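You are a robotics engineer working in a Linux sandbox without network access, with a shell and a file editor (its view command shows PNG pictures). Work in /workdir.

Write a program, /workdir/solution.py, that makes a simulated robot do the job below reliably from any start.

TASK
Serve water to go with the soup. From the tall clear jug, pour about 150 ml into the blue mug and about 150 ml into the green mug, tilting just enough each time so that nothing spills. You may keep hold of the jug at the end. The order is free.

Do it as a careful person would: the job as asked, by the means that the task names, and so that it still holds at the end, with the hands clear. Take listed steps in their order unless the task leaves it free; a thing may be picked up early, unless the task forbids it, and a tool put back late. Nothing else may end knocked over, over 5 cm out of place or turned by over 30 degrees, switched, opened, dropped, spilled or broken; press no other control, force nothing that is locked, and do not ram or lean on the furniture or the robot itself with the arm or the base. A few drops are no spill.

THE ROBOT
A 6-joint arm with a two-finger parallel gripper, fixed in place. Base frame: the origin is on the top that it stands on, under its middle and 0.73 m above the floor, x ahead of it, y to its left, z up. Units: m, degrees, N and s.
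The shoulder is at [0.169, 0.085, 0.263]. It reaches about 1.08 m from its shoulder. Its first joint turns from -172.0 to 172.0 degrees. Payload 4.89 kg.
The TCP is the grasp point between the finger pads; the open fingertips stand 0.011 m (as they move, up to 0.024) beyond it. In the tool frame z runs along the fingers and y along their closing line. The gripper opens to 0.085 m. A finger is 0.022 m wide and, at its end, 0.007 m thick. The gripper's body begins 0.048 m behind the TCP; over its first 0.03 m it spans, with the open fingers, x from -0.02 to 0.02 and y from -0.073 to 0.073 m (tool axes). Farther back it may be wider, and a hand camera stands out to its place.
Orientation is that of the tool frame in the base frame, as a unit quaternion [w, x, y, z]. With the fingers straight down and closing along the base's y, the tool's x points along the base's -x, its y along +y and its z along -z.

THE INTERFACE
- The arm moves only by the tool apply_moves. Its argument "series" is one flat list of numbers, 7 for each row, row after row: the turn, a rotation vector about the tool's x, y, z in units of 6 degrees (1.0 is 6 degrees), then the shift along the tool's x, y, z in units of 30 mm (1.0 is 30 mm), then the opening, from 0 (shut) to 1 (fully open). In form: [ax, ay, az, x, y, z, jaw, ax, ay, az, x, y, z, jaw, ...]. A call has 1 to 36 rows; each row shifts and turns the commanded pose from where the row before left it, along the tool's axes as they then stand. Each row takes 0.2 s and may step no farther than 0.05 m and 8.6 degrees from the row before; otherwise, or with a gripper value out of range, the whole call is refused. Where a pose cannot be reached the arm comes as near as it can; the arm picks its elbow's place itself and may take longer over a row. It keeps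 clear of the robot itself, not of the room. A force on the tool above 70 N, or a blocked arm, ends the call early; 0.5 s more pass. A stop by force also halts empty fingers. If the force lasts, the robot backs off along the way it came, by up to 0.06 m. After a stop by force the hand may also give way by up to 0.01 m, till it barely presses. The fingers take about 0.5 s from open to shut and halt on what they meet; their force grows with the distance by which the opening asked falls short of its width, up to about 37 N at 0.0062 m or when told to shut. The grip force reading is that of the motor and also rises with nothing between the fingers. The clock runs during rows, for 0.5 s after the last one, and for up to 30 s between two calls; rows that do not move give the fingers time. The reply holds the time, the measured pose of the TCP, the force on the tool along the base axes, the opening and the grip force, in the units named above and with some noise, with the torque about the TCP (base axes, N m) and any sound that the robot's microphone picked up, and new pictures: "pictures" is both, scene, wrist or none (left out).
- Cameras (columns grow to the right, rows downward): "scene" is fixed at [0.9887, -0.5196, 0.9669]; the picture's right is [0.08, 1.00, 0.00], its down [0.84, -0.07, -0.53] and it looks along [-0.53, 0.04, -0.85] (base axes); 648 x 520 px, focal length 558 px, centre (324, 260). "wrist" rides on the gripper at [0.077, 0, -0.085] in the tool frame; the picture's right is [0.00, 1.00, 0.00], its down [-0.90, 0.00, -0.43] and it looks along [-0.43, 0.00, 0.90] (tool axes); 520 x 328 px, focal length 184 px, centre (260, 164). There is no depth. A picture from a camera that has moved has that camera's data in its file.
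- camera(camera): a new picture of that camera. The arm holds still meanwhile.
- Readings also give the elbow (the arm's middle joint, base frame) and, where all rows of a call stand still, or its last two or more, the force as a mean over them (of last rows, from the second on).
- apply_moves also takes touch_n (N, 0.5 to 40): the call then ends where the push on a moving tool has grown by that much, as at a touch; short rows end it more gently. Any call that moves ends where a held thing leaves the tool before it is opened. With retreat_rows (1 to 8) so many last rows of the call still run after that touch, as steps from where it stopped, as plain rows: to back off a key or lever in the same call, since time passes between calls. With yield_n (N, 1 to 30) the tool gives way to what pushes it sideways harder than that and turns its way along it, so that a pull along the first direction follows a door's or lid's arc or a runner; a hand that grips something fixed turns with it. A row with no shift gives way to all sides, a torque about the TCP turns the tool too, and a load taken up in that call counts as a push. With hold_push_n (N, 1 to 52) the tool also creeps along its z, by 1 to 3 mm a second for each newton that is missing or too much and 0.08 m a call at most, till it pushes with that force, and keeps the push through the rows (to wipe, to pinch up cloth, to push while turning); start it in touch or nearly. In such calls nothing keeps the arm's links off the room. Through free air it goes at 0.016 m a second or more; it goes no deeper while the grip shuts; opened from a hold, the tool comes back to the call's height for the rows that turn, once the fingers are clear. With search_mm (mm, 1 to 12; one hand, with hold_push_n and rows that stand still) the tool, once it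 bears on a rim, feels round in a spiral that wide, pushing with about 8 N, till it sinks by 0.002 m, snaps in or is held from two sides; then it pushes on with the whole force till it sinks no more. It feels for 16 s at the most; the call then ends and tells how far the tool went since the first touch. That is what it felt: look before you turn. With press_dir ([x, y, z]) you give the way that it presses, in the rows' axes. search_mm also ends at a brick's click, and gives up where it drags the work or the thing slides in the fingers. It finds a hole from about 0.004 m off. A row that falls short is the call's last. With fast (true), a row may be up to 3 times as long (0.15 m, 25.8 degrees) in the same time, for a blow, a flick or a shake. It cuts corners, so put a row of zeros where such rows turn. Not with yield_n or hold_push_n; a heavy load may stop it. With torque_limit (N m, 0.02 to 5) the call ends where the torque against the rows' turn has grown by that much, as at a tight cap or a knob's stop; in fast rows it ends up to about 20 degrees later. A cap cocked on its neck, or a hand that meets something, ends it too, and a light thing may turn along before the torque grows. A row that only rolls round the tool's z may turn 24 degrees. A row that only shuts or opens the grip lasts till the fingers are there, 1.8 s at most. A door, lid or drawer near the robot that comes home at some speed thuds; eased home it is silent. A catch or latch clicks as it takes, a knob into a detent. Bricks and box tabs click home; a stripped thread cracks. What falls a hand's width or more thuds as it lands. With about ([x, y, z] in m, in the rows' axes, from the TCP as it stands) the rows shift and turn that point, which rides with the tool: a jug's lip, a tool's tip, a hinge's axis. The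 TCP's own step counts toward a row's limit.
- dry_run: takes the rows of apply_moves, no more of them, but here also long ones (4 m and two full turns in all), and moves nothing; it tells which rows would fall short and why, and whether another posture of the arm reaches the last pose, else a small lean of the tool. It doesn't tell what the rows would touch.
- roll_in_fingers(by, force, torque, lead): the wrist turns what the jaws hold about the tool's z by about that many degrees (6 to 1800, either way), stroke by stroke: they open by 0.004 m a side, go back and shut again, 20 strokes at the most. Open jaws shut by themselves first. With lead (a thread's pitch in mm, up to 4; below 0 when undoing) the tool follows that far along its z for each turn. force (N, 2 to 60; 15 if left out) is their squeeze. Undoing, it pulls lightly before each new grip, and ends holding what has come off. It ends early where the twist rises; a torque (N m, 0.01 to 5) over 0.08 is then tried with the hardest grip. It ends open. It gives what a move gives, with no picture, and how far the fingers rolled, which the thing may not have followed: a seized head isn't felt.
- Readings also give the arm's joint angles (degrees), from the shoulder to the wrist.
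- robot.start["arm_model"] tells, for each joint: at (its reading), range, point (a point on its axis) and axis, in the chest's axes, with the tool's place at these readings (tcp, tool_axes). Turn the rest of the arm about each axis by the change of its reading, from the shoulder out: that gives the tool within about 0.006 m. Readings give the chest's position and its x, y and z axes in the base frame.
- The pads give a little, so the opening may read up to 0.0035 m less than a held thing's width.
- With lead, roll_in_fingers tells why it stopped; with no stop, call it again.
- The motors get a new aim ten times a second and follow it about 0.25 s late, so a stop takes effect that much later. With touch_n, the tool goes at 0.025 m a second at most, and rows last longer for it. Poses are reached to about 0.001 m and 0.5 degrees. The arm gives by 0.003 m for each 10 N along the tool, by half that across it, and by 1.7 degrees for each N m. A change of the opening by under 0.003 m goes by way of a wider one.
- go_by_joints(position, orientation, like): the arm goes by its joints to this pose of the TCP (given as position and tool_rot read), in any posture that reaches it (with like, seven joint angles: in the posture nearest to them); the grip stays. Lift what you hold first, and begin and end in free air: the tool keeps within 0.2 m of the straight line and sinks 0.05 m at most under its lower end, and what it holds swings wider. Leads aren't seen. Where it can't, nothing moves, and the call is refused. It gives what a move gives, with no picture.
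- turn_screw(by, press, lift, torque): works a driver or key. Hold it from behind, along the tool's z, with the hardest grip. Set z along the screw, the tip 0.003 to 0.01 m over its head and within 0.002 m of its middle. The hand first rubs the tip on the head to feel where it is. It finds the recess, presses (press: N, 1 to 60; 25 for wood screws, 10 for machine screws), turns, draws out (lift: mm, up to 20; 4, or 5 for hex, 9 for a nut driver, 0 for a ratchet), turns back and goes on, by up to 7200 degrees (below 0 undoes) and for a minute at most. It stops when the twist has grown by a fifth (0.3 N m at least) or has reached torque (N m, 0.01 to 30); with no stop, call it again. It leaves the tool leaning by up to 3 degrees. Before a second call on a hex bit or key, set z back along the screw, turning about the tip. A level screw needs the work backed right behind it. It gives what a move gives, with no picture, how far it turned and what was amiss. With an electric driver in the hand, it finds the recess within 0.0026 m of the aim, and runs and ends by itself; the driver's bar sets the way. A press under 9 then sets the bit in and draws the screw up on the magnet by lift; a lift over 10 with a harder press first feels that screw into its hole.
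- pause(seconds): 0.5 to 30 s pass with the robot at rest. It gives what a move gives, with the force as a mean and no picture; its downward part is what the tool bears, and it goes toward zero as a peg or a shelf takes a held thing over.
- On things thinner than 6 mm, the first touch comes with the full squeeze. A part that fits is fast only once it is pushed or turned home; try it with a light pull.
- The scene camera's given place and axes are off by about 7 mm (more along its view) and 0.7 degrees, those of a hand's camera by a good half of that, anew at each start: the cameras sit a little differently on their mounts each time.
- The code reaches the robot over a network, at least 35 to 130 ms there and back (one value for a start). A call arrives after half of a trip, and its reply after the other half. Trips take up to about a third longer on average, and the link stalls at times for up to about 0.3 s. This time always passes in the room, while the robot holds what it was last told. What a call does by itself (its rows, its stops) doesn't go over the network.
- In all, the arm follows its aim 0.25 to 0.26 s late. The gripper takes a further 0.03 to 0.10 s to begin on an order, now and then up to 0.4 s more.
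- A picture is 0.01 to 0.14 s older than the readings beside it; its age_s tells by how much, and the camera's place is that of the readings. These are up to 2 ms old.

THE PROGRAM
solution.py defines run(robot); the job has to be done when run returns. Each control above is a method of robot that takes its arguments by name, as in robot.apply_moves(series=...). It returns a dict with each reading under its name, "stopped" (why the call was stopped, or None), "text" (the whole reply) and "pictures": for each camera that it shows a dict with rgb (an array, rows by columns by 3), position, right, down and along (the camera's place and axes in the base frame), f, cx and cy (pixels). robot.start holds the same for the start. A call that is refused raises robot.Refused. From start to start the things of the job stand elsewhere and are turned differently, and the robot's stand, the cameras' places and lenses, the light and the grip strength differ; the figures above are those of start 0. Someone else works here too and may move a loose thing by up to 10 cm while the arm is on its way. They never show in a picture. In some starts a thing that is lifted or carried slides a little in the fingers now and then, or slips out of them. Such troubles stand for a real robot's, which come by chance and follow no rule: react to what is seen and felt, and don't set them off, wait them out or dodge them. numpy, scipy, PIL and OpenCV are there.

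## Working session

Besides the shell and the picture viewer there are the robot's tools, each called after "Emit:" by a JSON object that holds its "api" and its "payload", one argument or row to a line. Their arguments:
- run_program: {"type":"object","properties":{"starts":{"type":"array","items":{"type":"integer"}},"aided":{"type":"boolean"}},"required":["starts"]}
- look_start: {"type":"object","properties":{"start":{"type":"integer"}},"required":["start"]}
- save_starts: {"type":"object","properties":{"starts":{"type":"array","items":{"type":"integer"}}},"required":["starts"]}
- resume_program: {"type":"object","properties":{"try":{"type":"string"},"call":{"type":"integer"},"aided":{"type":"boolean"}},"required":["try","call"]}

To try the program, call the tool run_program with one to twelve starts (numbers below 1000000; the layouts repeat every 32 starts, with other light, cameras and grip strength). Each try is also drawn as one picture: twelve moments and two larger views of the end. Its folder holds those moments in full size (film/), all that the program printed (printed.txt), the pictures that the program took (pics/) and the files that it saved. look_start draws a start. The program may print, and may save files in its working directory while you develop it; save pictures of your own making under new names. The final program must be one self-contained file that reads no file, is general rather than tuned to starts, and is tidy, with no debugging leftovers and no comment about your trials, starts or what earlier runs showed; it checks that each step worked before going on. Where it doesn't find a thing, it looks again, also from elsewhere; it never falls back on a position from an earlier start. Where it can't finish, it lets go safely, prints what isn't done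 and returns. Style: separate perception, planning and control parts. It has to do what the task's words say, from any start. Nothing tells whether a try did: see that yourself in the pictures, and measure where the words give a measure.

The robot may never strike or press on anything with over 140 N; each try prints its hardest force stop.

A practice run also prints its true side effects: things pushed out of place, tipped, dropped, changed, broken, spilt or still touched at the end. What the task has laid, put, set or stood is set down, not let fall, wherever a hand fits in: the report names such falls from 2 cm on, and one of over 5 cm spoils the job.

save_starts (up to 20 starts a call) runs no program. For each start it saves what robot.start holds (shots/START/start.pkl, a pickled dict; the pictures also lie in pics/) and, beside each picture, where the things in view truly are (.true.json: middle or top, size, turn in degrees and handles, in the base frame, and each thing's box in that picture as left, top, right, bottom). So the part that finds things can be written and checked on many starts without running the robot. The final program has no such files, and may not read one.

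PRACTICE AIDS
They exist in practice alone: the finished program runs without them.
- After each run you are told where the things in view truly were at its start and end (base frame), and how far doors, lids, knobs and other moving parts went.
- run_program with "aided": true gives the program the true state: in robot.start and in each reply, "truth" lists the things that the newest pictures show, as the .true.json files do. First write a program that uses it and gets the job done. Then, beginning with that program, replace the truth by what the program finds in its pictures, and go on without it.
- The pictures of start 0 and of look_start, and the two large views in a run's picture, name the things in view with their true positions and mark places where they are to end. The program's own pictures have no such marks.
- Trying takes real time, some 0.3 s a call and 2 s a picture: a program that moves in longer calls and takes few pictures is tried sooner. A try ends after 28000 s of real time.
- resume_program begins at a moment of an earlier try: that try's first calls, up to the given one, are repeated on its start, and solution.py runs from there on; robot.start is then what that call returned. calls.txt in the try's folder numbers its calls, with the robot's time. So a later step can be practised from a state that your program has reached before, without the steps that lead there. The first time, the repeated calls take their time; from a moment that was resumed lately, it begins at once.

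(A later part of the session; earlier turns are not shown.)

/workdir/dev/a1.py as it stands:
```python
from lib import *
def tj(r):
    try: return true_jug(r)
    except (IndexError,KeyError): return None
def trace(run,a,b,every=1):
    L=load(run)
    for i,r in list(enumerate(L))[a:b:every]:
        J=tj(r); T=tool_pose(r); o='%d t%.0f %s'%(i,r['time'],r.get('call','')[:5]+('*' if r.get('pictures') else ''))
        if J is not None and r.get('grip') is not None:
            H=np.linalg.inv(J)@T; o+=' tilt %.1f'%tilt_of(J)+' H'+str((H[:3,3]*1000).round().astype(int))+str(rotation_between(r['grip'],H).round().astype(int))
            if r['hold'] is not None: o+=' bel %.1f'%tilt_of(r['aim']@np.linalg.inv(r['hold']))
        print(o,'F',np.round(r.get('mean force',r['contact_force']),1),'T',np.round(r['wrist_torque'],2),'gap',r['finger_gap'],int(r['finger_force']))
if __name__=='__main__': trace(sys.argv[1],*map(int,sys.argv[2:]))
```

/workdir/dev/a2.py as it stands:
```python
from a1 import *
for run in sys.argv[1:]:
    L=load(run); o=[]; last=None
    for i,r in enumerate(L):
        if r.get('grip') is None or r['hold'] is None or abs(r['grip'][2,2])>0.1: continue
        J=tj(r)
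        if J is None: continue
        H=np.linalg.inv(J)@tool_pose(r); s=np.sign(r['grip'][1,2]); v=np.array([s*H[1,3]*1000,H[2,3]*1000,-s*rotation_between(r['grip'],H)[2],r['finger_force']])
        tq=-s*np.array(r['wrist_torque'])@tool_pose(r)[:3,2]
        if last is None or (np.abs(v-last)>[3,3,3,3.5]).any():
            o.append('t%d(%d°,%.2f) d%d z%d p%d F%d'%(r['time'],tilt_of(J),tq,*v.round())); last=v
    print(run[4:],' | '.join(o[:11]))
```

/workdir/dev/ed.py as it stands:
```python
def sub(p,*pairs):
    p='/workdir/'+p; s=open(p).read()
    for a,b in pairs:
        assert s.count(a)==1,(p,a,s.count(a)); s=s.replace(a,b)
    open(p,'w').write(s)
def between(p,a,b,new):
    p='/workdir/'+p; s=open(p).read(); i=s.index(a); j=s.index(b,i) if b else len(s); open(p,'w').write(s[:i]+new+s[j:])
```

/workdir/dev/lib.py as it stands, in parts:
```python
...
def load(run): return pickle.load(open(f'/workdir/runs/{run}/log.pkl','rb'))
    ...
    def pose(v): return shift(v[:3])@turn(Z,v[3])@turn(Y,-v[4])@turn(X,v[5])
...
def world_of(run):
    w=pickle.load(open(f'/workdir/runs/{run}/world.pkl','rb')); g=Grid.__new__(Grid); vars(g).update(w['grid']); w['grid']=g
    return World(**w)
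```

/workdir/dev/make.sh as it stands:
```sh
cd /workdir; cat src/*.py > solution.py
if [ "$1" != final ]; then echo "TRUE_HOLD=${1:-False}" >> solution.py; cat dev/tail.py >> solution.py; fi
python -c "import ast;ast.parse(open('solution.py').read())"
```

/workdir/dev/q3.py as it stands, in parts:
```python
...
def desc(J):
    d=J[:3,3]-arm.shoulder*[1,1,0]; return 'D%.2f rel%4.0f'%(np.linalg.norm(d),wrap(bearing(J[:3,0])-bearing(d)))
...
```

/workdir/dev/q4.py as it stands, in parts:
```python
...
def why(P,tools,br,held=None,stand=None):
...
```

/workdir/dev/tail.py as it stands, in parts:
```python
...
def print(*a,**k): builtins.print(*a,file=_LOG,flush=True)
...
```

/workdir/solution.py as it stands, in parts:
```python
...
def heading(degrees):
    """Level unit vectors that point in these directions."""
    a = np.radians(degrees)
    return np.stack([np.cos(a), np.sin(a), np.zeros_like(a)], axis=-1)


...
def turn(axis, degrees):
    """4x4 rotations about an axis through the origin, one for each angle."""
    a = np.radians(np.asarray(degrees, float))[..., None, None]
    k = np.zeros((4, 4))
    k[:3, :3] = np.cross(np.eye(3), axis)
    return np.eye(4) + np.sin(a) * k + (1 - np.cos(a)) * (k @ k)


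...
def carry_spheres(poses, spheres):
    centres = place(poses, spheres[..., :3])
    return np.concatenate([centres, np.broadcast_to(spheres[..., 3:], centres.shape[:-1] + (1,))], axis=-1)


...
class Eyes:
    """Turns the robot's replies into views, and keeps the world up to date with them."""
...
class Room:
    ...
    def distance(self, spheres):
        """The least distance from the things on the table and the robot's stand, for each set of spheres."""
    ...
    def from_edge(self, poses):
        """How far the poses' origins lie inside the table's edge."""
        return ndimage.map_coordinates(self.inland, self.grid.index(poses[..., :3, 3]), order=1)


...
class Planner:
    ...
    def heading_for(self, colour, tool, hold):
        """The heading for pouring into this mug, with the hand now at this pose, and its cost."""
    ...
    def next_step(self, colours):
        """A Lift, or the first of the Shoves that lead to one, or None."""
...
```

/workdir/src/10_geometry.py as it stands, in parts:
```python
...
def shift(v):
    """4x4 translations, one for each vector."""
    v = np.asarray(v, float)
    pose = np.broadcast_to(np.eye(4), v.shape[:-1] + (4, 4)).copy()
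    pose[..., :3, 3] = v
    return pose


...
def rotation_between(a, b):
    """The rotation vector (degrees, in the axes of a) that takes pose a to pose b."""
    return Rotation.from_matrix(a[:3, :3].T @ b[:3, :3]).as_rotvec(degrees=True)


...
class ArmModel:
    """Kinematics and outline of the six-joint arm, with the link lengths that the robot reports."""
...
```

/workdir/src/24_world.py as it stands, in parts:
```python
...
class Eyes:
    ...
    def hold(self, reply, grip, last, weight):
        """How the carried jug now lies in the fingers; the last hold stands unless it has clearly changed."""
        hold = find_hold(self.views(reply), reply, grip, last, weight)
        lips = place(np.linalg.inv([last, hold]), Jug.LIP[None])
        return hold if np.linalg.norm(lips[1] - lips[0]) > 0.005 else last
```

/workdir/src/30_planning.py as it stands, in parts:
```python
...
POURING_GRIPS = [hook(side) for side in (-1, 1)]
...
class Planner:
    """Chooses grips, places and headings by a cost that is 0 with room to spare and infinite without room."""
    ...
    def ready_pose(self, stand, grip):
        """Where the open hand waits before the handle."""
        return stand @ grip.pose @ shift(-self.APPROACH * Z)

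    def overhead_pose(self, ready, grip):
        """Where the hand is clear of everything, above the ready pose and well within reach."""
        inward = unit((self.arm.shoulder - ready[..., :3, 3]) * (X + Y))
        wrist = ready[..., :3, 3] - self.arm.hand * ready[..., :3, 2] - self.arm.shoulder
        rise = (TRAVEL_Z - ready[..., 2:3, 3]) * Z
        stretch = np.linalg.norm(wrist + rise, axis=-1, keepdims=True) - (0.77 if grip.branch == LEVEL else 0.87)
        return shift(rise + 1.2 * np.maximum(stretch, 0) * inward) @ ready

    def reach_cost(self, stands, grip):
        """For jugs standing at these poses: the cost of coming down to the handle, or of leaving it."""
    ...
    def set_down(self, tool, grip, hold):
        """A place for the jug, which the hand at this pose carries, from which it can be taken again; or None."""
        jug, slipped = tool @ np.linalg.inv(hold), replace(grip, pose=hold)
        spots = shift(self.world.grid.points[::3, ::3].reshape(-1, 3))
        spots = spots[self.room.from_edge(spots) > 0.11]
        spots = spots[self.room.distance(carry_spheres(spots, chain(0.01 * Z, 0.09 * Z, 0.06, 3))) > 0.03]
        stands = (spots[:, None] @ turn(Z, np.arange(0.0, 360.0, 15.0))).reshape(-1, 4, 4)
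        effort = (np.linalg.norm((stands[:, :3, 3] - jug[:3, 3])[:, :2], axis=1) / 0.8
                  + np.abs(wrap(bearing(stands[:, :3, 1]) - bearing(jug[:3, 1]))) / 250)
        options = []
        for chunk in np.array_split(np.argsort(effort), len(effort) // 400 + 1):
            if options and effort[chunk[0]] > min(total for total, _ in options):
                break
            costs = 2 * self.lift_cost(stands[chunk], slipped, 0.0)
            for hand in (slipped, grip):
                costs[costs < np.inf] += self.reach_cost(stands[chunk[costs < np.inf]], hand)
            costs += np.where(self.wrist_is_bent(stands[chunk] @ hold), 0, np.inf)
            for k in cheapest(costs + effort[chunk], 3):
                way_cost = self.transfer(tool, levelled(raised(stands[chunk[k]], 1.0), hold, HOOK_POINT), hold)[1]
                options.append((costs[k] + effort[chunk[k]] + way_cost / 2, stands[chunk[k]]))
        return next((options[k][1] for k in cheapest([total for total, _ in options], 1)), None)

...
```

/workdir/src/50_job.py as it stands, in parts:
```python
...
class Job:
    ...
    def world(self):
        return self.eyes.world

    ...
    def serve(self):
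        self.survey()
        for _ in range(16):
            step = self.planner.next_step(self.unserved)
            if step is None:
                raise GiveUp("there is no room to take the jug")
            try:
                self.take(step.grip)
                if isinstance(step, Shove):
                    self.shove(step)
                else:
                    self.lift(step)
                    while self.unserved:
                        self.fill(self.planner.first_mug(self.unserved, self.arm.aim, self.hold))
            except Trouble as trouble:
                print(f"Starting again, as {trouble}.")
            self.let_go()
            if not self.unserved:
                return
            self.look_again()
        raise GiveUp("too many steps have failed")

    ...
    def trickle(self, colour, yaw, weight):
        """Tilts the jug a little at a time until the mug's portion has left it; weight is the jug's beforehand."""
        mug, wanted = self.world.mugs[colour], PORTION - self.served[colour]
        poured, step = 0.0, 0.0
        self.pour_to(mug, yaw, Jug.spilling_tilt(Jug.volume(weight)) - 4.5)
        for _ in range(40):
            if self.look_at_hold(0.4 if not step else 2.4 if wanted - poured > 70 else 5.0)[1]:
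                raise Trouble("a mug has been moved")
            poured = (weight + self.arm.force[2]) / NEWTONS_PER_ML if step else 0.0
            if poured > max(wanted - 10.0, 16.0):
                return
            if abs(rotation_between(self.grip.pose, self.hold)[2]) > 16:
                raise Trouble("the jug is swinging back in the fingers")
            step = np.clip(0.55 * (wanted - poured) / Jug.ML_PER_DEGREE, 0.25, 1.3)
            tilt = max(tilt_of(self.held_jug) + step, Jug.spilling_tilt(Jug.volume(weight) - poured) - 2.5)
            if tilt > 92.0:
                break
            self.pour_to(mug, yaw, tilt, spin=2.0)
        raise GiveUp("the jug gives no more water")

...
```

View /workdir/runs/015_start16/film.png

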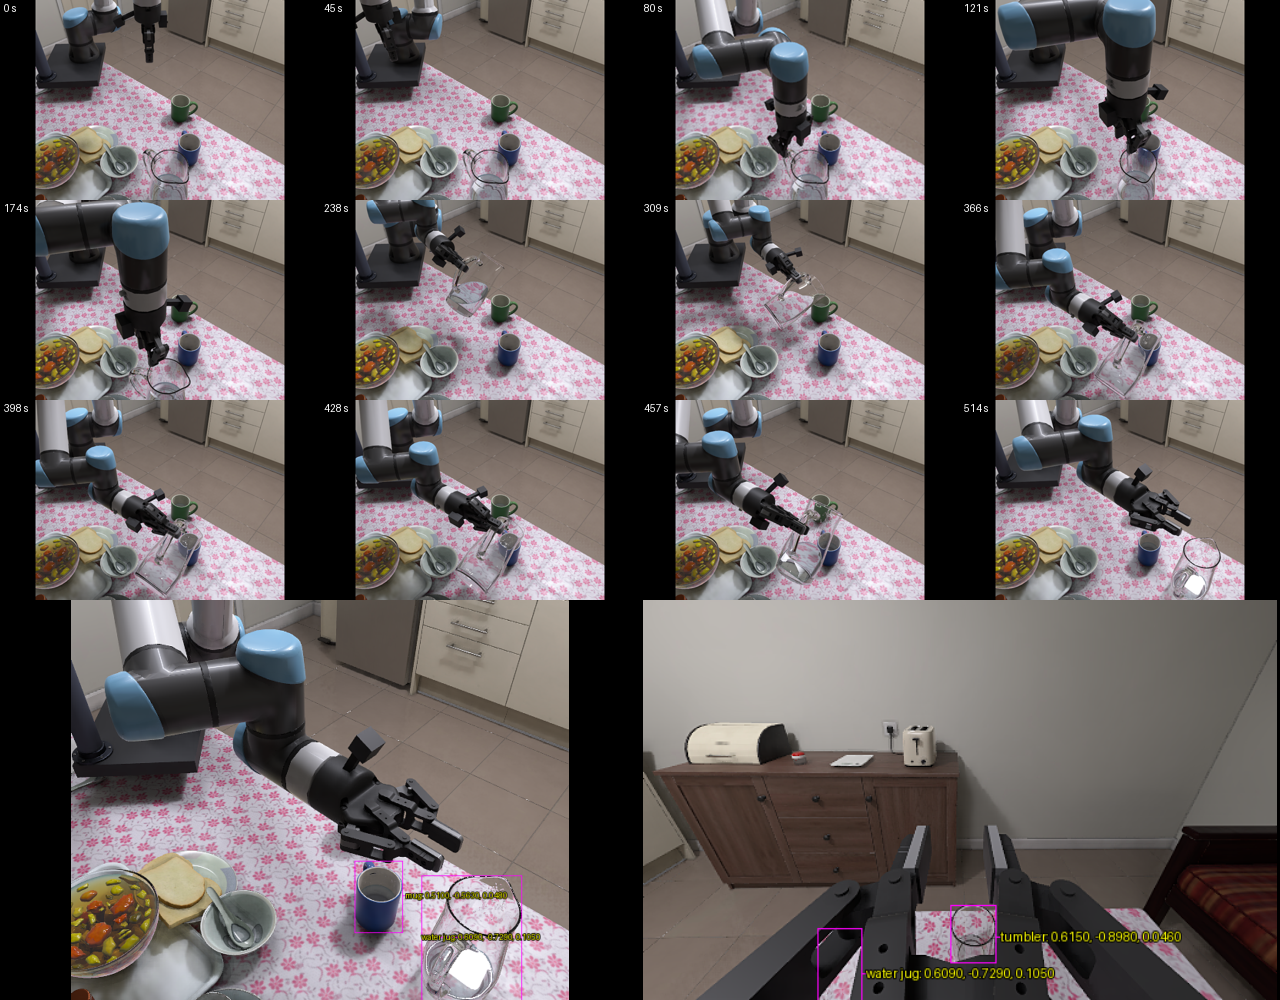

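Emit:
{"api": "run_program", "payload": {
  "starts": [131,132,134,135,137,138,140,142,143,145,147,148],
  "aided": true
}}

```text
start 131: the program ran to its end; ended at 410 s after 121 calls; force stops 0; side effects: none; picture: runs/016_start131/film.png
truly, at the start (base frame, m): water jug middle [0.663, -0.657, 0.105], turned 27.0 degrees; mug middle [0.421, -0.558, 0.048], turned -135.0 degrees; mug middle [0.21, -0.256, 0.048], turned 102.0 degrees
truly, at the end (base frame, m): water jug middle [0.374, -0.324, 0.105], turned 180.0 degrees; mug middle [0.421, -0.558, 0.048], turned -135.0 degrees; mug middle [0.21, -0.256, 0.048], turned 102.0 degrees; marrow piece middle [0.069, -0.541, 0.094], turned 135.0 degrees; soup spoon middle [0.21, -0.557, 0.038], turned 132.0 degrees; bread slice middle [0.103, -0.473, 0.039]; marrow piece middle [0.085, -0.579, 0.094], turned 135.0 degrees; bread slice middle [0.126, -0.505, 0.03]; soup bowl middle [0.23, -0.575, 0.028], turned 135.0 degrees; bread plate middle [0.12, -0.467, 0.019], turned 135.0 degrees; green pepper piece middle [0.069, -0.586, 0.094], turned 135.0 degrees; marrow piece middle [0.09, -0.602, 0.093], turned 135.0 degrees; marrow piece middle [0.023, -0.529, 0.093], turned 135.0 degrees; marrow piece middle [0.014, -0.511, 0.094], turned 135.0 degrees; bread slice middle [0.071, -0.457, 0.029]; tomato piece middle [0.041, -0.556, 0.091], turned 135.0 degrees
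153 160

start 132: the program ran to its end; ended at 463 s after 144 calls; force stops 0; side effects: none; picture: runs/016_start132/film.png
truly, at the start (base frame, m): water jug middle [0.504, -0.706, 0.105], turned 46.0 degrees; mug middle [0.583, -0.502, 0.048], turned -40.0 degrees; mug middle [0.362, -0.411, 0.048], turned 137.0 degrees; marrow piece middle [0.052, -0.594, 0.094], turned 135.0 degrees; marrow piece middle [0.069, -0.612, 0.094], turned 135.0 degrees; bread slice middle [0.103, -0.543, 0.039]; marrow piece middle [0.082, -0.629, 0.094], turned 135.0 degrees; marrow piece middle [0.085, -0.65, 0.094], turned 135.0 degrees; cabbage piece middle [0.067, -0.638, 0.096], turned 135.0 degrees; bread slice middle [0.126, -0.576, 0.03]; bread plate middle [0.12, -0.538, 0.019], turned 135.0 degrees; bread slice middle [0.071, -0.528, 0.029]; soup spoon middle [0.21, -0.627, 0.038], turned 132.0 degrees; tomato piece middle [0.041, -0.627, 0.091], turned 135.0 degrees; green pepper piece middle [0.069, -0.657, 0.094], turned 135.0 degrees
truly, at the end (base frame, m): water jug middle [0.723, -0.682, 0.105], turned 31.0 degrees; mug middle [0.583, -0.502, 0.048], turned -40.0 degrees; mug middle [0.362, -0.411, 0.048], turned 137.0 degrees
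153 165

start 134: the program ran to its end; ended at 443 s after 130 calls; force stops 0; side effects: none; picture: runs/016_start134/film.png
truly, at the start (base frame, m): water jug middle [0.649, -0.765, 0.105], turned 11.0 degrees; mug middle [0.377, -0.291, 0.048], turned -176.0 degrees; mug middle [0.219, -0.361, 0.048], turned -96.0 degrees
truly, at the end (base frame, m): water jug middle [0.327, -0.458, 0.105], turned -179.0 degrees; mug middle [0.377, -0.291, 0.048], turned -176.0 degrees; mug middle [0.219, -0.361, 0.048], turned -96.0 degrees; soup spoon middle [0.175, -0.592, 0.038], turned 132.0 degrees; marrow piece middle [0.054, -0.637, 0.093], turned 135.0 degrees; soup bowl middle [0.195, -0.61, 0.028], turned 135.0 degrees; green pepper piece middle [0.034, -0.622, 0.094], turned 135.0 degrees; bread slice middle [0.091, -0.541, 0.03]; tomato piece middle [0.01, -0.622, 0.095], turned 135.0 degrees; marrow piece middle [0.032, -0.669, 0.092], turned 135.0 degrees; bread plate middle [0.085, -0.503, 0.019], turned 135.0 degrees; onion piece middle [0.003, -0.673, 0.093], turned 135.0 degrees; marrow piece middle [0.012, -0.697, 0.095], turned 135.0 degrees; marrow piece middle [-0.038, -0.618, 0.095], turned 135.0 degrees; tomato piece middle [-0.021, -0.647, 0.09], turned 135.0 degrees; marrow piece middle [-0.015, -0.695, 0.094], turned 135.0 degrees
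155 156

start 135: the program ran to its end; ended at 416 s after 122 calls; force stops 0; side effects: none; picture: runs/016_start135/film.png
truly, at the start (base frame, m): water jug middle [0.433, -0.663, 0.105], turned 56.0 degrees; mug middle [0.537, -0.424, 0.048], turned -99.0 degrees; mug middle [0.405, -0.251, 0.048], turned 44.0 degrees
truly, at the end (base frame, m): water jug middle [0.651, -0.525, 0.105], turned 31.0 degrees; mug middle [0.537, -0.424, 0.048], turned -99.0 degrees; mug middle [0.405, -0.251, 0.048], turned 44.0 degrees
155 146

start 137: the program ran to its end; ended at 454 s after 145 calls; force stops 0; side effects: none; picture: runs/016_start137/film.png
truly, at the start (base frame, m): water jug middle [0.69, -0.636, 0.105], turned -14.0 degrees; mug middle [0.411, -0.47, 0.048], turned -29.0 degrees; mug middle [0.31, -0.298, 0.048], turned -157.0 degrees
truly, at the end (base frame, m): water jug middle [0.614, -0.528, 0.105], turned 31.0 degrees; mug middle [0.411, -0.47, 0.048], turned -29.0 degrees; mug middle [0.31, -0.298, 0.048], turned -157.0 degrees
148 160

start 138: the program ran to its end; ended at 474 s after 155 calls; force stops 0; side effects: none; picture: runs/016_start138/film.png
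truly, at the start (base frame, m): water jug middle [0.615, -0.587, 0.105], turned -163.0 degrees; mug middle [0.473, -0.447, 0.048], turned 95.0 degrees; mug middle [0.28, -0.131, 0.048], turned 49.0 degrees
truly, at the end (base frame, m): water jug middle [0.345, -0.43, 0.105], turned -19.0 degrees; mug middle [0.473, -0.447, 0.048], turned 95.0 degrees; mug middle [0.28, -0.131, 0.048], turned 49.0 degrees; soup spoon middle [0.21, -0.557, 0.038], turned 132.0 degrees; soup bowl middle [0.23, -0.575, 0.028], turned 135.0 degrees; bread slice middle [0.126, -0.505, 0.03]; bread slice middle [0.103, -0.473, 0.039]
159 161

start 140: the program ran to its end; ended at 436 s after 132 calls; force stops 0; side effects: water jug tipped; water jug is still touched; picture: runs/016_start140/film.png
truly, at the start (base frame, m): water jug middle [0.66, -0.612, 0.105], turned -81.0 degrees; mug middle [0.364, -0.688, 0.048], turned -32.0 degrees; mug middle [0.313, -0.249, 0.048], turned -122.0 degrees; marrow piece middle [0.017, -0.559, 0.094], turned 135.0 degrees; marrow piece middle [0.034, -0.577, 0.094], turned 135.0 degrees; marrow piece middle [-0.022, -0.546, 0.094], turned 135.0 degrees; marrow piece middle [-0.012, -0.564, 0.093], turned 135.0 degrees; marrow piece middle [0.047, -0.594, 0.094], turned 135.0 degrees; tomato piece middle [0.006, -0.592, 0.091], turned 135.0 degrees; marrow piece middle [0.05, -0.614, 0.094], turned 135.0 degrees; green pepper piece middle [0.034, -0.622, 0.094], turned 135.0 degrees; marrow piece middle [-0.071, -0.554, 0.095], turned 135.0 degrees; tomato piece middle [0.01, -0.622, 0.095], turned 135.0 degrees; pumpkin piece middle [-0.058, -0.57, 0.092], turned 135.0 degrees; tomato piece middle [-0.041, -0.593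, 0.092], turned 135.0 degrees; marrow piece middle [0.054, -0.637, 0.093], turned 135.0 degrees
truly, at the end (base frame, m): water jug middle [0.468, -0.233, 0.25], turned 0.0 degrees; mug middle [0.364, -0.688, 0.048], turned -32.0 degrees; mug middle [0.313, -0.249, 0.048], turned -122.0 degrees
161 156

start 142: the program ran to its end; ended at 477 s after 152 calls; force stops 0; side effects: none; picture: runs/016_start142/film.png
truly, at the start (base frame, m): water jug middle [0.615, -0.704, 0.105], turned -43.0 degrees; mug middle [0.532, -0.449, 0.048], turned -150.0 degrees; mug middle [0.344, -0.454, 0.048], turned -164.0 degrees
truly, at the end (base frame, m): water jug middle [0.648, -0.586, 0.105], turned 16.0 degrees; mug middle [0.532, -0.449, 0.048], turned -150.0 degrees; mug middle [0.344, -0.454, 0.048], turned -164.0 degrees
145 159

start 143: the program ran to its end; ended at 428 s after 125 calls; force stops 0; side effects: water jug tipped; water jug is still touched; picture: runs/016_start143/film.png
truly, at the start (base frame, m): water jug middle [0.552, -0.555, 0.105], turned -113.0 degrees; mug middle [0.398, -0.673, 0.048], turned -168.0 degrees; mug middle [0.321, -0.36, 0.048], turned 112.0 degrees
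truly, at the end (base frame, m): water jug middle [0.343, -0.797, 0.254], turned -120.0 degrees; mug middle [0.321, -0.36, 0.048], turned 112.0 degrees
156 147

start 145: the program ran to its end; ended at 472 s after 150 calls; force stops 0; side effects: none; picture: runs/016_start145/film.png
truly, at the start (base frame, m): water jug middle [0.73, -0.757, 0.105], turned -113.0 degrees; mug middle [0.672, -0.513, 0.048], turned -151.0 degrees; mug middle [0.391, -0.308, 0.048], turned -31.0 degrees
truly, at the end (base frame, m): water jug middle [0.516, -0.532, 0.105], turned -61.0 degrees; mug middle [0.672, -0.513, 0.048], turned -151.0 degrees; mug middle [0.391, -0.308, 0.048], turned -31.0 degrees; tumbler middle [0.46, -0.813, 0.046], turned 135.0 degrees; tumbler middle [0.58, -0.863, 0.046], turned 135.0 degrees; soup bowl middle [0.23, -0.575, 0.028], turned 135.0 degrees
161 146

start 147: the program ran to its end; ended at 467 s after 144 calls; force stops 0; side effects: none; picture: runs/016_start147/film.png
truly, at the start (base frame, m): water jug middle [0.675, -0.574, 0.105], turned 3.0 degrees; mug middle [0.504, -0.459, 0.048], turned 148.0 degrees; mug middle [0.298, -0.328, 0.048], turned -168.0 degrees; marrow piece middle [0.082, -0.558, 0.094], turned 135.0 degrees; marrow piece middle [0.085, -0.579, 0.094], turned 135.0 degrees; marrow piece middle [0.069, -0.541, 0.094], turned 135.0 degrees; marrow piece middle [0.09, -0.602, 0.093], turned 135.0 degrees; green pepper piece middle [0.069, -0.586, 0.094], turned 135.0 degrees; soup spoon middle [0.21, -0.557, 0.038], turned 132.0 degrees; soup bowl middle [0.23, -0.575, 0.028], turned 135.0 degrees; tomato piece middle [0.041, -0.556, 0.091], turned 135.0 degrees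; marrow piece middle [0.068, -0.633, 0.092], turned 135.0 degrees; bread slice middle [0.126, -0.505, 0.03]; bread slice middle [0.103, -0.473, 0.039]; bread plate middle [0.12, -0.467, 0.019], turned 135.0 degrees; tomato piece middle [0.014, -0.612, 0.09], turned 135.0 degrees
truly, at the end (base frame, m): water jug middle [0.474, -0.607, 0.105], turned 123.0 degrees; mug middle [0.504, -0.459, 0.048], turned 148.0 degrees; mug middle [0.298, -0.328, 0.048], turned -168.0 degrees; soup bowl middle [0.23, -0.575, 0.028], turned 135.0 degrees; soup spoon middle [0.21, -0.557, 0.038], turned 132.0 degrees; tumbler middle [0.46, -0.813, 0.046], turned 135.0 degrees; marrow piece middle [0.068, -0.633, 0.092], turned 135.0 degrees; bread slice middle [0.126, -0.505, 0.03]
152 155

start 148: the program ran to its end; ended at 480 s after 151 calls; force stops 0; side effects: none; picture: runs/016_start148/film.png
truly, at the start (base frame, m): water jug middle [0.441, -0.624, 0.105], turned 143.0 degrees; mug middle [0.601, -0.448, 0.048], turned 125.0 degrees; mug middle [0.311, -0.255, 0.048], turned 160.0 degrees; marrow piece middle [0.069, -0.541, 0.094], turned 135.0 degrees; marrow piece middle [0.052, -0.524, 0.094], turned 135.0 degrees; marrow piece middle [0.082, -0.558, 0.094], turned 135.0 degrees; marrow piece middle [0.085, -0.579, 0.094], turned 135.0 degrees; bread slice middle [0.103, -0.473, 0.039]; marrow piece middle [0.023, -0.529, 0.093], turned 135.0 degrees; green pepper piece middle [0.069, -0.586, 0.094], turned 135.0 degrees; tomato piece middle [0.041, -0.556, 0.091], turned 135.0 degrees; marrow piece middle [0.09, -0.602, 0.093], turned 135.0 degrees; bread slice middle [0.126, -0.505, 0.03]; soup spoon middle [0.21, -0.557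, 0.038], turned 132.0 degrees; tomato piece middle [0.045, -0.587, 0.095], turned 135.0 degrees; bread plate middle [0.12, -0.467, 0.019], turned 135.0 degrees
truly, at the end (base frame, m): water jug middle [0.487, -0.466, 0.105], turned -45.0 degrees; mug middle [0.601, -0.448, 0.048], turned 125.0 degrees; mug middle [0.311, -0.255, 0.048], turned 160.0 degrees; tumbler middle [0.46, -0.813, 0.046], turned 135.0 degrees; soup bowl middle [0.23, -0.575, 0.028], turned 135.0 degrees; soup spoon middle [0.21, -0.557, 0.038], turned 132.0 degrees
165 156
```

```bash
cd /workdir/dev && export OMP_NUM_THREADS=1; for s in 140 143; do echo == $s; cat ../runs/016_start$s/out.txt | tr '\n' ';' | sed 's/ real=[0-9]*//g'; echo; done; grep -l "again\|early" ../runs/016*/out.txt; python a2.py $(cd ../runs; ls -d 016*) | cut -c1-330
```

```text
== 140
#0 t=0 survey;#26 t=43 look_closely;#31 t=61 take G4;#39 t=79 shove Shove(G4,-40.00,0.00);#42 t=86 let_go;#42 t=86 stand_up;#54 t=105 look_closely;#59 t=116 take G1;#67 t=138 lift Lift(G1,0.50);#72 t=152 fill blue;#72 t=152 come_over blue;#80 t=192 trickle blue 230.00 14.28;#101 t=286 fill green;#101 t=286 come_over green;#105 t=319 trickle green 0.00 12.71;#130 t=428 let_go;#130 t=428 set_down;Stopping, as there is no place to set the jug down.;#131 t=431 let_go;#131 t=431 set_down;The jug could not be put down and left, as there is no place to set the jug down.;The blue mug has had 161 ml.;The green mug has had 156 ml.;
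== 143
#0 t=0 survey;#26 t=46 look_closely;#31 t=66 take G2;#39 t=87 shove Shove(G2,-10.00,0.00);#41 t=91 let_go;#41 t=91 stand_up;#49 t=105 look_closely;#54 t=116 take G1;#62 t=139 lift Lift(G1,0.50);#67 t=154 fill green;#67 t=154 come_over green;#71 t=182 trickle green 330.00 14.11;#92 t=275 fill blue;#92 t=275 come_over blue;#100 t=316 trickle blue 240.00 12.61;#123 t=421 let_go;#123 t=421 set_down;Stopping, as there is no place to set the jug down.;#124 t=424 let_go;#124 t=424 set_down;The jug could not be put down and left, as there is no place to set the jug down.;The blue mug has had 156 ml.;The green mug has had 147 ml.;
start131 t88(15°,0.54) d-4 z142 p2 F42 | t400(0°,-0.03) d-5 z142 p1 F0
start132 t141(16°,-0.14) d-4 z140 p0 F31 | t414(44°,0.24) d2 z141 p-1 F31 | t422(40°,0.33) d5 z141 p-1 F31 | t453(0°,0.00) d5 z140 p-1 F0
start134 t90(17°,0.27) d1 z141 p0 F32 | t433(0°,0.03) d0 z142 p1 F0
start135 t88(16°,0.47) d-4 z141 p0 F31 | t406(0°,-0.03) d-4 z141 p1 F0
start137 t138(17°,0.13) d-5 z140 p0 F42 | t444(0°,-0.00) d-4 z141 p0 F0
start138 t138(15°,0.31) d-3 z142 p1 F35 | t465(0°,0.00) d-3 z142 p1 F0
start140 t141(16°,0.42) d-4 z142 p1 F31 | t149(43°,0.32) d1 z142 p0 F32 | t185(44°,0.35) d7 z141 p0 F32 | t295(44°,0.32) d23 z141 p0 F26 | t360(74°,-0.36) d23 z141 p4 F26
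start142 t140(16°,0.29) d-1 z142 p1 F24 | t468(0°,-0.01) d-1 z142 p2 F0
start143 t142(17°,0.40) d-1 z141 p0 F45 | t151(43°,0.33) d5 z141 p0 F45 | t160(44°,0.35) d8 z141 p0 F45 | t165(44°,0.32) d18 z141 p0 F38 | t188(63°,-0.18) d22 z142 p1 F39
start145 t142(15°,0.08) d-4 z142 p1 F44 | t440(30°,0.27) d0 z142 p0 F45 | t463(0°,-0.01) d0 z143 p1 F0
start147 t142(15°,0.40) d-4 z142 p2 F44 | t458(0°,-0.02) d-3 z143 p2 F0
start148 t147(15°,-0.24) d-3 z141 p1 F39 | t471(0°,0.01) d-2 z141 p-1 F0
```

```bash
cd /workdir/dev && export OMP_NUM_THREADS=1 && cat > n5.py <<'E'
import q4,q3
from q4 import *
for run in sys.argv[1:]:
    L=load(run); q4.arm=q3.arm=arm=ArmModel(L[0]); w=world_of(run); P=Planner(arm,w); r=L[-1]; hold=r['hold']
    grip=[g for g in POURING_GRIPS if np.allclose(g.pose,r['grip'])][0]; J=w.jug
    print(run,np.round((hold[:3,3]-grip.pose[:3,3])*1000),np.round(rotation_between(grip.pose,hold)))
    g=replace(grip,pose=hold); rd=P.ready_pose(J,g); o=P.overhead_pose(rd,g)
    print(why(P,np.array([o+(rd-o)*t for t in(0,0.5,0.75)]),g.branch,stand=J),P.reach_cost(J,g),P.reach_cost(J,grip))
    t=time.time(); s=P.set_down(r['aim'],grip,hold); print(None if s is None else (desc(s),s[:2,3]),time.time()-t)
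E
python n5.py 016_start140 016_start143
```

```text
016_start140 [-1. 24.  3.] [-0.  2. -2.]
stand[2] 11 strap[2] 1 inf 0.0
None 1.6544644832611084
016_start143 [-0. 23.  1.] [ 1.  1. -1.]
strap[2] 2 inf 0.21385247794142506
None 1.161241054534912
```

```bash
cd /workdir/dev && export OMP_NUM_THREADS=1 && python - <<'E'
from ed import *
sub('src/30_planning.py',
('''        """A place for the jug, which the hand at this pose carries, from which it can be taken again; or None."""
        jug, slipped = tool @ np.linalg.inv(hold), replace(grip, pose=hold)
''','''        """A place for the jug, which the hand at this pose carries, best one where it can be taken again; or None."""
        jug, slipped = tool @ np.linalg.inv(hold), replace(grip, pose=hold)
        leaving = replace(grip, pose=hold @ shift((grip.pose - hold)[:3, 3] @ hold[:3, 2] * Z))
'''),
('''            for hand in (slipped, grip):
                costs[costs < np.inf] += self.reach_cost(stands[chunk[costs < np.inf]], hand)
''','''            for hand, most in ((leaving, np.inf), (grip, 4.0)):
                costs[costs < np.inf] += np.minimum(self.reach_cost(stands[chunk[costs < np.inf]], hand), most)
'''))
E
python n5.py 016_start140 016_start143
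cat > w1.py <<'E'
from lib import *
A=[]
for run in sorted(glob.glob('../runs/01[56]*')):
    L=load(run.split('/')[-1]); w=[-r['mean force'][2] for r in L[1:] if r['call']=='pause' and r['args']['seconds']>10]
    last=[]
    for i,r in enumerate(L):
        if i and r['call']=='pause' and r['args']['seconds']>10 and not L[i-1].get('pictures') and L[i-2].get('pictures') and L[i-2]['args'].get('series') and len(L[i-2]['args']['series'])>100: last.append(-L[i-2]['mean force'][2])
    if len(w)==4: A.append(w)
    print(run[-9:],np.round(w,2),np.round(last,2))
A=np.array(A); print(A.mean(0),A.std(0),(A[:,1]-A[:,2]).std())
E
python w1.py
```

```text
016_start140 [-1. 24.  3.] [-0.  2. -2.]
stand[2] 11 strap[2] 1 inf 0.0
('D0.50 rel  50', array([ 0.37559517, -0.38186806])) 0.705897331237793
016_start143 [-0. 23.  1.] [ 1.  1. -1.]
strap[2] 2 inf 0.21385247794142506
('D0.92 rel -90', array([ 0.7090689 , -0.65148827])) 0.7675139904022217
5_start11 [14.29 12.81 12.8  11.22] [12.8  11.27]
5_start16 [14.22 12.69 12.79 11.28] [12.71 11.21]
5_start23 [14.22 12.71 12.75 11.35] [12.83 11.3 ]
15_start5 [14.26 12.74 12.75 11.14] [12.79 11.21]
_start131 [14.28 12.78 12.83 11.26] [12.9  11.33]
_start132 [14.26 12.64 12.68 11.18] [12.65 11.16]
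_start134 [14.23 12.71 12.67 11.14] [12.69 11.05]
_start135 [14.24 12.72 12.67 11.24] [12.79 11.21]
_start137 [14.28 12.83 12.75 11.18] [12.88 11.28]
_start138 [14.21 12.65 12.68 11.1 ] [12.7  11.21]
_start140 [14.28 12.7  12.71 11.18] [12.81 11.2 ]
_start142 [14.22 12.8  12.71 11.15] [12.84 11.25]
_start143 [14.11 12.67 12.61 11.08] [12.66 11.15]
_start145 [14.23 12.65 12.61 11.18] [12.61 11.04]
_start147 [14.19 12.7  12.76 11.24] [12.8  11.31]
_start148 [14.23 12.61 12.56 11.03] [12.6  11.09]
[14.234375 12.713125 12.708125 11.184375] [0.04286151 0.06252187 0.07230307 0.07777923] 0.05385164807134507
```

```bash
cd /workdir/dev && export OMP_NUM_THREADS=1 && cat > m2.py <<'E'
from lib import *
for run in sorted(glob.glob('../runs/%s*'%sys.argv[1])):
    L=load(run.split('/')[-1]); seen={}; o=[]; held=False
    for i,r in enumerate(L):
        if r.get('hold') is not None: seen.pop('water jug',None); continue_j=True
        else: continue_j=False
        for t in r.get('truth',[]):
            if t['name']=='water jug' and not continue_j and (r.get('pictures') ):
                c=np.array(t['centre'])
                if 'water jug' in seen and np.linalg.norm(c-seen['water jug'])>0.004: o.append('jug moved %d t%.0f %.3f'%(i,r['time'],np.linalg.norm(c-seen['water jug'])))
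                seen['water jug']=c
            if t['name'] in('mug','tumbler'):
                c=np.array(t['centre']); l=seen.setdefault(t['name'],[])
                if all(np.linalg.norm(c-x)>0.004 for x in l):
                    l.append(c)
                    if len(l)>2: o.append('%s %d t%.0f'%(t['name'],i,r['time']))
    print(run[-12:],o)
E
python m2.py 01[56]
```

```text
/015_start11 []
/015_start16 []
/015_start23 []
s/015_start5 []
016_start131 []
016_start132 []
016_start134 []
016_start135 []
016_start137 []
016_start138 []
016_start140 []
016_start142 []
016_start143 []
016_start145 []
016_start147 []
016_start148 []
```

```bash
cd /workdir/dev && export OMP_NUM_THREADS=1 && python - <<'E'
from ed import *
sub('src/50_job.py',('if poured > max(wanted - 10.0, 16.0):','if poured > max(wanted - 14.0, 16.0):'))
E
cat > disturb.py <<'E'

# ---- belief corruption (stands in for things being moved) ----
_S={'looks':0,'mugs':set(),'skip':0}
def _rng():
    if 'rng' not in _S: _S['rng']=np.random.default_rng(int(abs(_L[0]['position'][0])*1e4))
    return _S['rng']
_lc=Job.look_closely
def _lc2(self):
    ok=_lc(self); w=self.world; R=_rng()
    if ok and _S['looks']<2 and not _S.get('just'):
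        for _ in range(12):
            d=heading(R.uniform(0,360))*R.uniform(0.02,0.10); J=shift(d)@w.jug@turn(Z,R.uniform(-15,15)); P=Planner(self.arm.model,replace(w,jug=J))
            if P.room.distance(carry_spheres(J,P.HULL))>0.01 and P.room.from_edge(J[None])[0]>0.08:
                s=P.next_step(self.unserved)
                if s is not None:
                    _S['looks']+=1; _S['just']=True; _S['skip']=int(R.random()<0.5 and np.linalg.norm(d)<0.05); self.eyes.world=P.world; print('FAKE jug',np.round(d,3),'skip',_S['skip']); break
    else: _S['just']=False
    return ok
Job.look_closely=_lc2
_jm=Eyes.jug_has_moved
def _jm2(self,reply):
    if _S['skip']: _S['skip']=0; return False
    return _jm(self,reply)
Eyes.jug_has_moved=_jm2
_co=Job.come_over
def _co2(self,colour):
    w=self.world; R=_rng()
    if colour not in _S['mugs']:
        for _ in range(20):
            d=heading(R.uniform(0,360))*R.uniform(0.02,0.10); w2=replace(w,mugs={**w.mugs,colour:w.mugs[colour]+d})
            if Planner(self.arm.model,w2).heading_for(colour,self.arm.aim,self.hold)[0] is not None:
                _S['mugs'].add(colour); self.eyes.world=w2; print('FAKE',colour,np.round(d,3)); break
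    r=_co(self,colour); print('  mug error',np.round(self.world.mugs[colour]-w.mugs[colour],4)[:2]); return r
Job.come_over=_co2
E
cd /workdir; bash dev/make.sh False; cat dev/disturb.py >> solution.py; python -c "import solution" && rm -f out.txt; rm -rf __pycache__
```

```text
(no output)
```

Emit:
{"api": "run_program", "payload": {
  "starts": [150,152,153,154,156,157,158,159],
  "aided": true
}}

```text
start 150: the program ran to its end; ended at 1178 s after 271 calls; force stops 0; side effects: none; picture: runs/017_start150/film.png
truly, at the start (base frame, m): water jug middle [0.684, -0.685, 0.105], turned 6.0 degrees; mug middle [0.591, -0.465, 0.048], turned -59.0 degrees; mug middle [0.326, -0.245, 0.048], turned 115.0 degrees
truly, at the end (base frame, m): water jug middle [0.421, -0.433, 0.105], turned 18.0 degrees; mug middle [0.591, -0.465, 0.048], turned -59.0 degrees; mug middle [0.326, -0.245, 0.048], turned 115.0 degrees
152 130

start 152: the program ran to its end; ended at 583 s after 175 calls; force stops 0; side effects: none; picture: runs/017_start152/film.png
truly, at the start (base frame, m): water jug middle [0.507, -0.508, 0.105], turned 110.0 degrees; mug middle [0.427, -0.322, 0.048], turned 125.0 degrees; mug middle [0.172, -0.29, 0.048], turned -139.0 degrees; marrow piece middle [0.069, -0.612, 0.094], turned 135.0 degrees; marrow piece middle [0.085, -0.65, 0.094], turned 135.0 degrees; marrow piece middle [0.052, -0.594, 0.094], turned 135.0 degrees; marrow piece middle [0.09, -0.673, 0.093], turned 135.0 degrees; green pepper piece middle [0.069, -0.657, 0.094], turned 135.0 degrees; tomato piece middle [0.041, -0.627, 0.091], turned 135.0 degrees; tomato piece middle [0.045, -0.658, 0.095], turned 135.0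 degrees; marrow piece middle [0.023, -0.599, 0.093], turned 135.0 degrees; soup spoon middle [0.21, -0.627, 0.038], turned 132.0 degrees; marrow piece middle [0.068, -0.704, 0.092], turned 135.0 degrees; bread slice middle [0.103, -0.543, 0.039]; soup bowl middle [0.23, -0.646, 0.028], turned 135.0 degrees; bread slice middle [0.126, -0.576, 0.03]
truly, at the end (base frame, m): water jug middle [0.544, -0.526, 0.105], turned 121.0 degrees; mug middle [0.427, -0.322, 0.048], turned 125.0 degrees; mug middle [0.172, -0.29, 0.048], turned -139.0 degrees
149 149

start 153: the program ran to its end; ended at 560 s after 176 calls; force stops 0; side effects: none; picture: runs/017_start153/film.png
truly, at the start (base frame, m): water jug middle [0.633, -0.509, 0.105], turned -132.0 degrees; mug middle [0.349, -0.344, 0.048], turned -99.0 degrees; mug middle [0.189, -0.286, 0.048], turned -31.0 degrees
truly, at the end (base frame, m): water jug middle [0.548, -0.485, 0.105], turned -61.0 degrees; mug middle [0.349, -0.344, 0.048], turned -99.0 degrees; mug middle [0.189, -0.286, 0.048], turned -31.0 degrees
153 149

start 154: the program ran to its end; ended at 576 s after 178 calls; force stops 0; side effects: none; picture: runs/017_start154/film.png
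truly, at the start (base frame, m): water jug middle [0.616, -0.728, 0.105], turned 63.0 degrees; mug middle [0.451, -0.515, 0.048], turned 152.0 degrees; mug middle [0.392, -0.327, 0.048], turned 61.0 degrees; marrow piece middle [0.047, -0.594, 0.094], turned 135.0 degrees; marrow piece middle [0.05, -0.614, 0.094], turned 135.0 degrees; marrow piece middle [0.034, -0.577, 0.094], turned 135.0 degrees; marrow piece middle [0.054, -0.637, 0.093], turned 135.0 degrees; green pepper piece middle [0.034, -0.622, 0.094], turned 135.0 degrees; marrow piece middle [0.017, -0.559, 0.094], turned 135.0 degrees; cabbage piece middle [0.024, -0.653, 0.096], turned 135.0 degrees; tomato piece middle [0.006, -0.592, 0.091], turned 135.0 degrees; tomato piece middle [0.01, -0.622, 0.095], turned 135.0 degrees; marrow piece middle [0.032, -0.669, 0.092], turned 135.0 degrees; marrow piece middle [-0.012, -0.564, 0.093], turned 135.0 degrees; soup spoon middle [0.175, -0.592, 0.038], turned 132.0 degrees; onion piece middle [0.003, -0.673, 0.093], turned 135.0 degrees
truly, at the end (base frame, m): water jug middle [0.635, -0.619, 0.105], turned 30.0 degrees; mug middle [0.451, -0.515, 0.048], turned 152.0 degrees; mug middle [0.392, -0.327, 0.048], turned 61.0 degrees
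152 149

start 156: the program ran to its end; ended at 555 s after 175 calls; force stops 0; side effects: none; picture: runs/017_start156/film.png
truly, at the start (base frame, m): water jug middle [0.64, -0.494, 0.105], turned -59.0 degrees; mug middle [0.505, -0.638, 0.048], turned 124.0 degrees; mug middle [0.282, -0.239, 0.048], turned 57.0 degrees
truly, at the end (base frame, m): water jug middle [0.46, -0.427, 0.105], turned -61.0 degrees; mug middle [0.505, -0.638, 0.048], turned 124.0 degrees; mug middle [0.282, -0.239, 0.048], turned 57.0 degrees; tumbler middle [0.424, -0.778, 0.046], turned 135.0 degrees; soup bowl middle [0.195, -0.54, 0.028], turned 135.0 degrees; soup spoon middle [0.175, -0.521, 0.038], turned 132.0 degrees
153 149

start 157: the program ran to its end; ended at 546 s after 170 calls; force stops 0; side effects: none; picture: runs/017_start157/film.png
truly, at the start (base frame, m): water jug middle [0.58, -0.634, 0.105], turned 27.0 degrees; mug middle [0.568, -0.409, 0.048], turned 40.0 degrees; mug middle [0.396, -0.477, 0.048], turned 86.0 degrees; marrow piece middle [0.069, -0.541, 0.094], turned 135.0 degrees; marrow piece middle [0.082, -0.558, 0.094], turned 135.0 degrees; marrow piece middle [0.052, -0.524, 0.094], turned 135.0 degrees; marrow piece middle [0.085, -0.579, 0.094], turned 135.0 degrees; bread slice middle [0.103, -0.473, 0.039]; marrow piece middle [0.023, -0.529, 0.093], turned 135.0 degrees; green pepper piece middle [0.069, -0.586, 0.094], turned 135.0 degrees; tomato piece middle [0.041, -0.556, 0.091], turned 135.0 degrees; bread slice middle [0.126, -0.505, 0.03]; marrow piece middle [0.09, -0.602, 0.093], turned 135.0 degrees; soup spoon middle [0.21, -0.557, 0.038], turned 132.0 degrees; bread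 plate middle [0.12, -0.467, 0.019], turned 135.0 degrees; tomato piece middle [0.045, -0.587, 0.095], turned 135.0 degrees
truly, at the end (base frame, m): water jug middle [0.411, -0.309, 0.105], turned 17.0 degrees; mug middle [0.568, -0.409, 0.048], turned 40.0 degrees; mug middle [0.396, -0.477, 0.048], turned 86.0 degrees
150 147

start 158: the program ran to its end; ended at 593 s after 189 calls; force stops 0; side effects: none; picture: runs/017_start158/film.png
truly, at the start (base frame, m): water jug middle [0.704, -0.749, 0.105], turned -129.0 degrees; mug middle [0.475, -0.666, 0.048], turned -142.0 degrees; mug middle [0.209, -0.305, 0.048], turned 156.0 degrees
truly, at the end (base frame, m): water jug middle [0.46, -0.386, 0.105], turned -47.0 degrees; mug middle [0.475, -0.666, 0.048], turned -142.0 degrees; mug middle [0.209, -0.305, 0.048], turned 156.0 degrees; soup bowl middle [0.23, -0.575, 0.028], turned 135.0 degrees; soup spoon middle [0.21, -0.557, 0.038], turned 132.0 degrees
158 153

start 159: the program ran to its end; ended at 545 s after 174 calls; force stops 0; side effects: none; picture: runs/017_start159/film.png
truly, at the start (base frame, m): water jug middle [0.665, -0.63, 0.105], turned 90.0 degrees; mug middle [0.462, -0.565, 0.048], turned -22.0 degrees; mug middle [0.34, -0.374, 0.048], turned -134.0 degrees; marrow piece middle [0.082, -0.558, 0.094], turned 135.0 degrees; marrow piece middle [0.069, -0.541, 0.094], turned 135.0 degrees; marrow piece middle [0.052, -0.524, 0.094], turned 135.0 degrees; marrow piece middle [0.085, -0.579, 0.094], turned 135.0 degrees; green pepper piece middle [0.069, -0.586, 0.094], turned 135.0 degrees; marrow piece middle [0.09, -0.602, 0.093], turned 135.0 degrees; tomato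 piece middle [0.041, -0.556, 0.091], turned 135.0 degrees; marrow piece middle [0.023, -0.529, 0.093], turned 135.0 degrees; tomato piece middle [0.045, -0.587, 0.095], turned 135.0 degrees; bread slice middle [0.103, -0.473, 0.039]; cabbage piece middle [0.059, -0.618, 0.096], turned 135.0 degrees; bread slice middle [0.126, -0.505, 0.03]; soup spoon middle [0.21, -0.557, 0.038], turned 132.0 degrees
truly, at the end (base frame, m): water jug middle [0.693, -0.562, 0.105], turned 31.0 degrees; mug middle [0.462, -0.565, 0.048], turned -22.0 degrees; mug middle [0.34, -0.374, 0.048], turned -134.0 degrees
147 150
```

```bash
cd /workdir/dev && export OMP_NUM_THREADS=1; for s in 150; do echo == $s; cat ../runs/017_start$s/out.txt | tr '\n' ';' | sed 's/ real=[0-9]*//g; s/stopped: stopped in row[^;]*;/TOUCH;/g'; echo; done; for s in 152 153 154 156 157 158 159; do echo == $s; grep -v "^#" ../runs/017_start$s/out.txt | grep -v "has had" | tr '\n' ';' | sed 's/stopped: stopped in row[^;]*;/TOUCH;/g; s/Starting again, as//g; s/  */ /g'; echo; done
```

```text
== 150
#0 t=0 survey;#26 t=44 look_closely;FAKE jug [-0.096  0.021  0.   ] skip 0;#31 t=61 take G0;Starting again, as the jug has been moved.;#34 t=71 let_go;#36 t=75 look_closely;#41 t=87 take G0;#49 t=110 lift Lift(G0,0.00);#54 t=126 fill blue;FAKE blue [0.011 0.057 0.   ];#54 t=126 come_over blue;  mug error [-0.0025  0.0005];#61 t=175 trickle blue 50.00 14.26;#80 t=259 fill green;FAKE green [ 0.013 -0.017  0.   ];#80 t=259 come_over green;  mug error [0.0012 0.0013];#87 t=313 trickle green 210.00 12.74;#158 t=651 fill green;#158 t=651 come_over green;  mug error [0. 0.];#161 t=673 trickle green 210.00 11.53;Stopping, as the jug gives no more water.;#244 t=1108 let_go;#244 t=1108 set_down;   TOUCH; the commanded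 pose now lies on the row's line,;#253 t=1147 stand_up;The blue mug has had 152 ml.;The green mug has had 130 ml: not done.;
== 152
FAKE jug [-0.027 0.025 0. ] skip 1; the jug has been moved.;FAKE jug [ 0.026 -0.041 0. ] skip 0; the jug has been moved.;FAKE blue [0.094 0.01 0. ]; mug error [0.0032 0.0113];FAKE green [ 0.054 -0. 0. ]; mug error [ 0.0002 -0.0026]; TOUCH; the commanded pose now lies on the row's line,;
== 153
FAKE jug [ 0.007 -0.05 0. ] skip 0; the jug has been moved.;FAKE jug [ 0.036 -0.035 0. ] skip 0; the jug has been moved.;FAKE blue [-0.015 -0.083 0. ]; mug error [-0.0001 0.0001];FAKE green [-0.018 -0.013 0. ]; mug error [0.0011 0.0019]; TOUCH; the commanded pose now lies on the row's line,;
== 154
FAKE jug [-0.009 0.084 0. ] skip 0; the jug has been moved.;FAKE jug [-0.036 0.029 0. ] skip 1; the jug has been moved.;FAKE blue [-0.03 0.076 0. ]; mug error [0.0026 0.0037];FAKE green [0.038 0.027 0. ]; mug error [-0.0014 -0. ]; TOUCH; the commanded pose now lies on the row's line,;
== 156
FAKE jug [-0.045 -0.08 0. ] skip 0; the jug has been moved.;FAKE jug [-0.047 0.021 0. ] skip 0; the jug has been moved.;FAKE blue [ 0.025 -0.004 0. ]; mug error [-0.0017 0.001 ];FAKE green [-0.007 -0.024 0. ]; mug error [ 0.0023 -0.0004]; TOUCH; the commanded pose now lies on the row's line,;
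== 157
FAKE jug [-0.036 0.05 0. ] skip 0; the jug has been moved.;FAKE jug [-0.018 0.058 0. ] skip 0; the jug has been moved.;FAKE blue [-0.063 0.006 0. ]; mug error [-0.003 0.0023];FAKE green [ 0.032 -0.041 0. ]; mug error [-0.0047 0.0005]; TOUCH; the commanded pose now lies on the row's line,;
== 158
FAKE jug [-0.012 0.039 0. ] skip 1; the fingers have not shut on the handle as they should.;FAKE jug [-0.036 -0.075 0. ] skip 0; the jug has been moved.;FAKE blue [0.074 0.033 0. ]; mug error [-0.0028 0.0068];FAKE green [ 0.042 -0.053 0. ]; mug error [ 0.0006 -0.0001]; TOUCH; the commanded pose now lies on the row's line,;
== 159
FAKE jug [ 0.021 -0.009 0. ] skip 1; the jug has been moved.;FAKE jug [-0.004 0.069 0. ] skip 0; the jug has been moved.;FAKE blue [0.015 0.038 0. ]; mug error [-0.0009 0.0033];FAKE green [-0.02 -0.07 0. ]; mug error [-0.0005 0.0002]; TOUCH; the commanded pose now lies on the row's line,;
```

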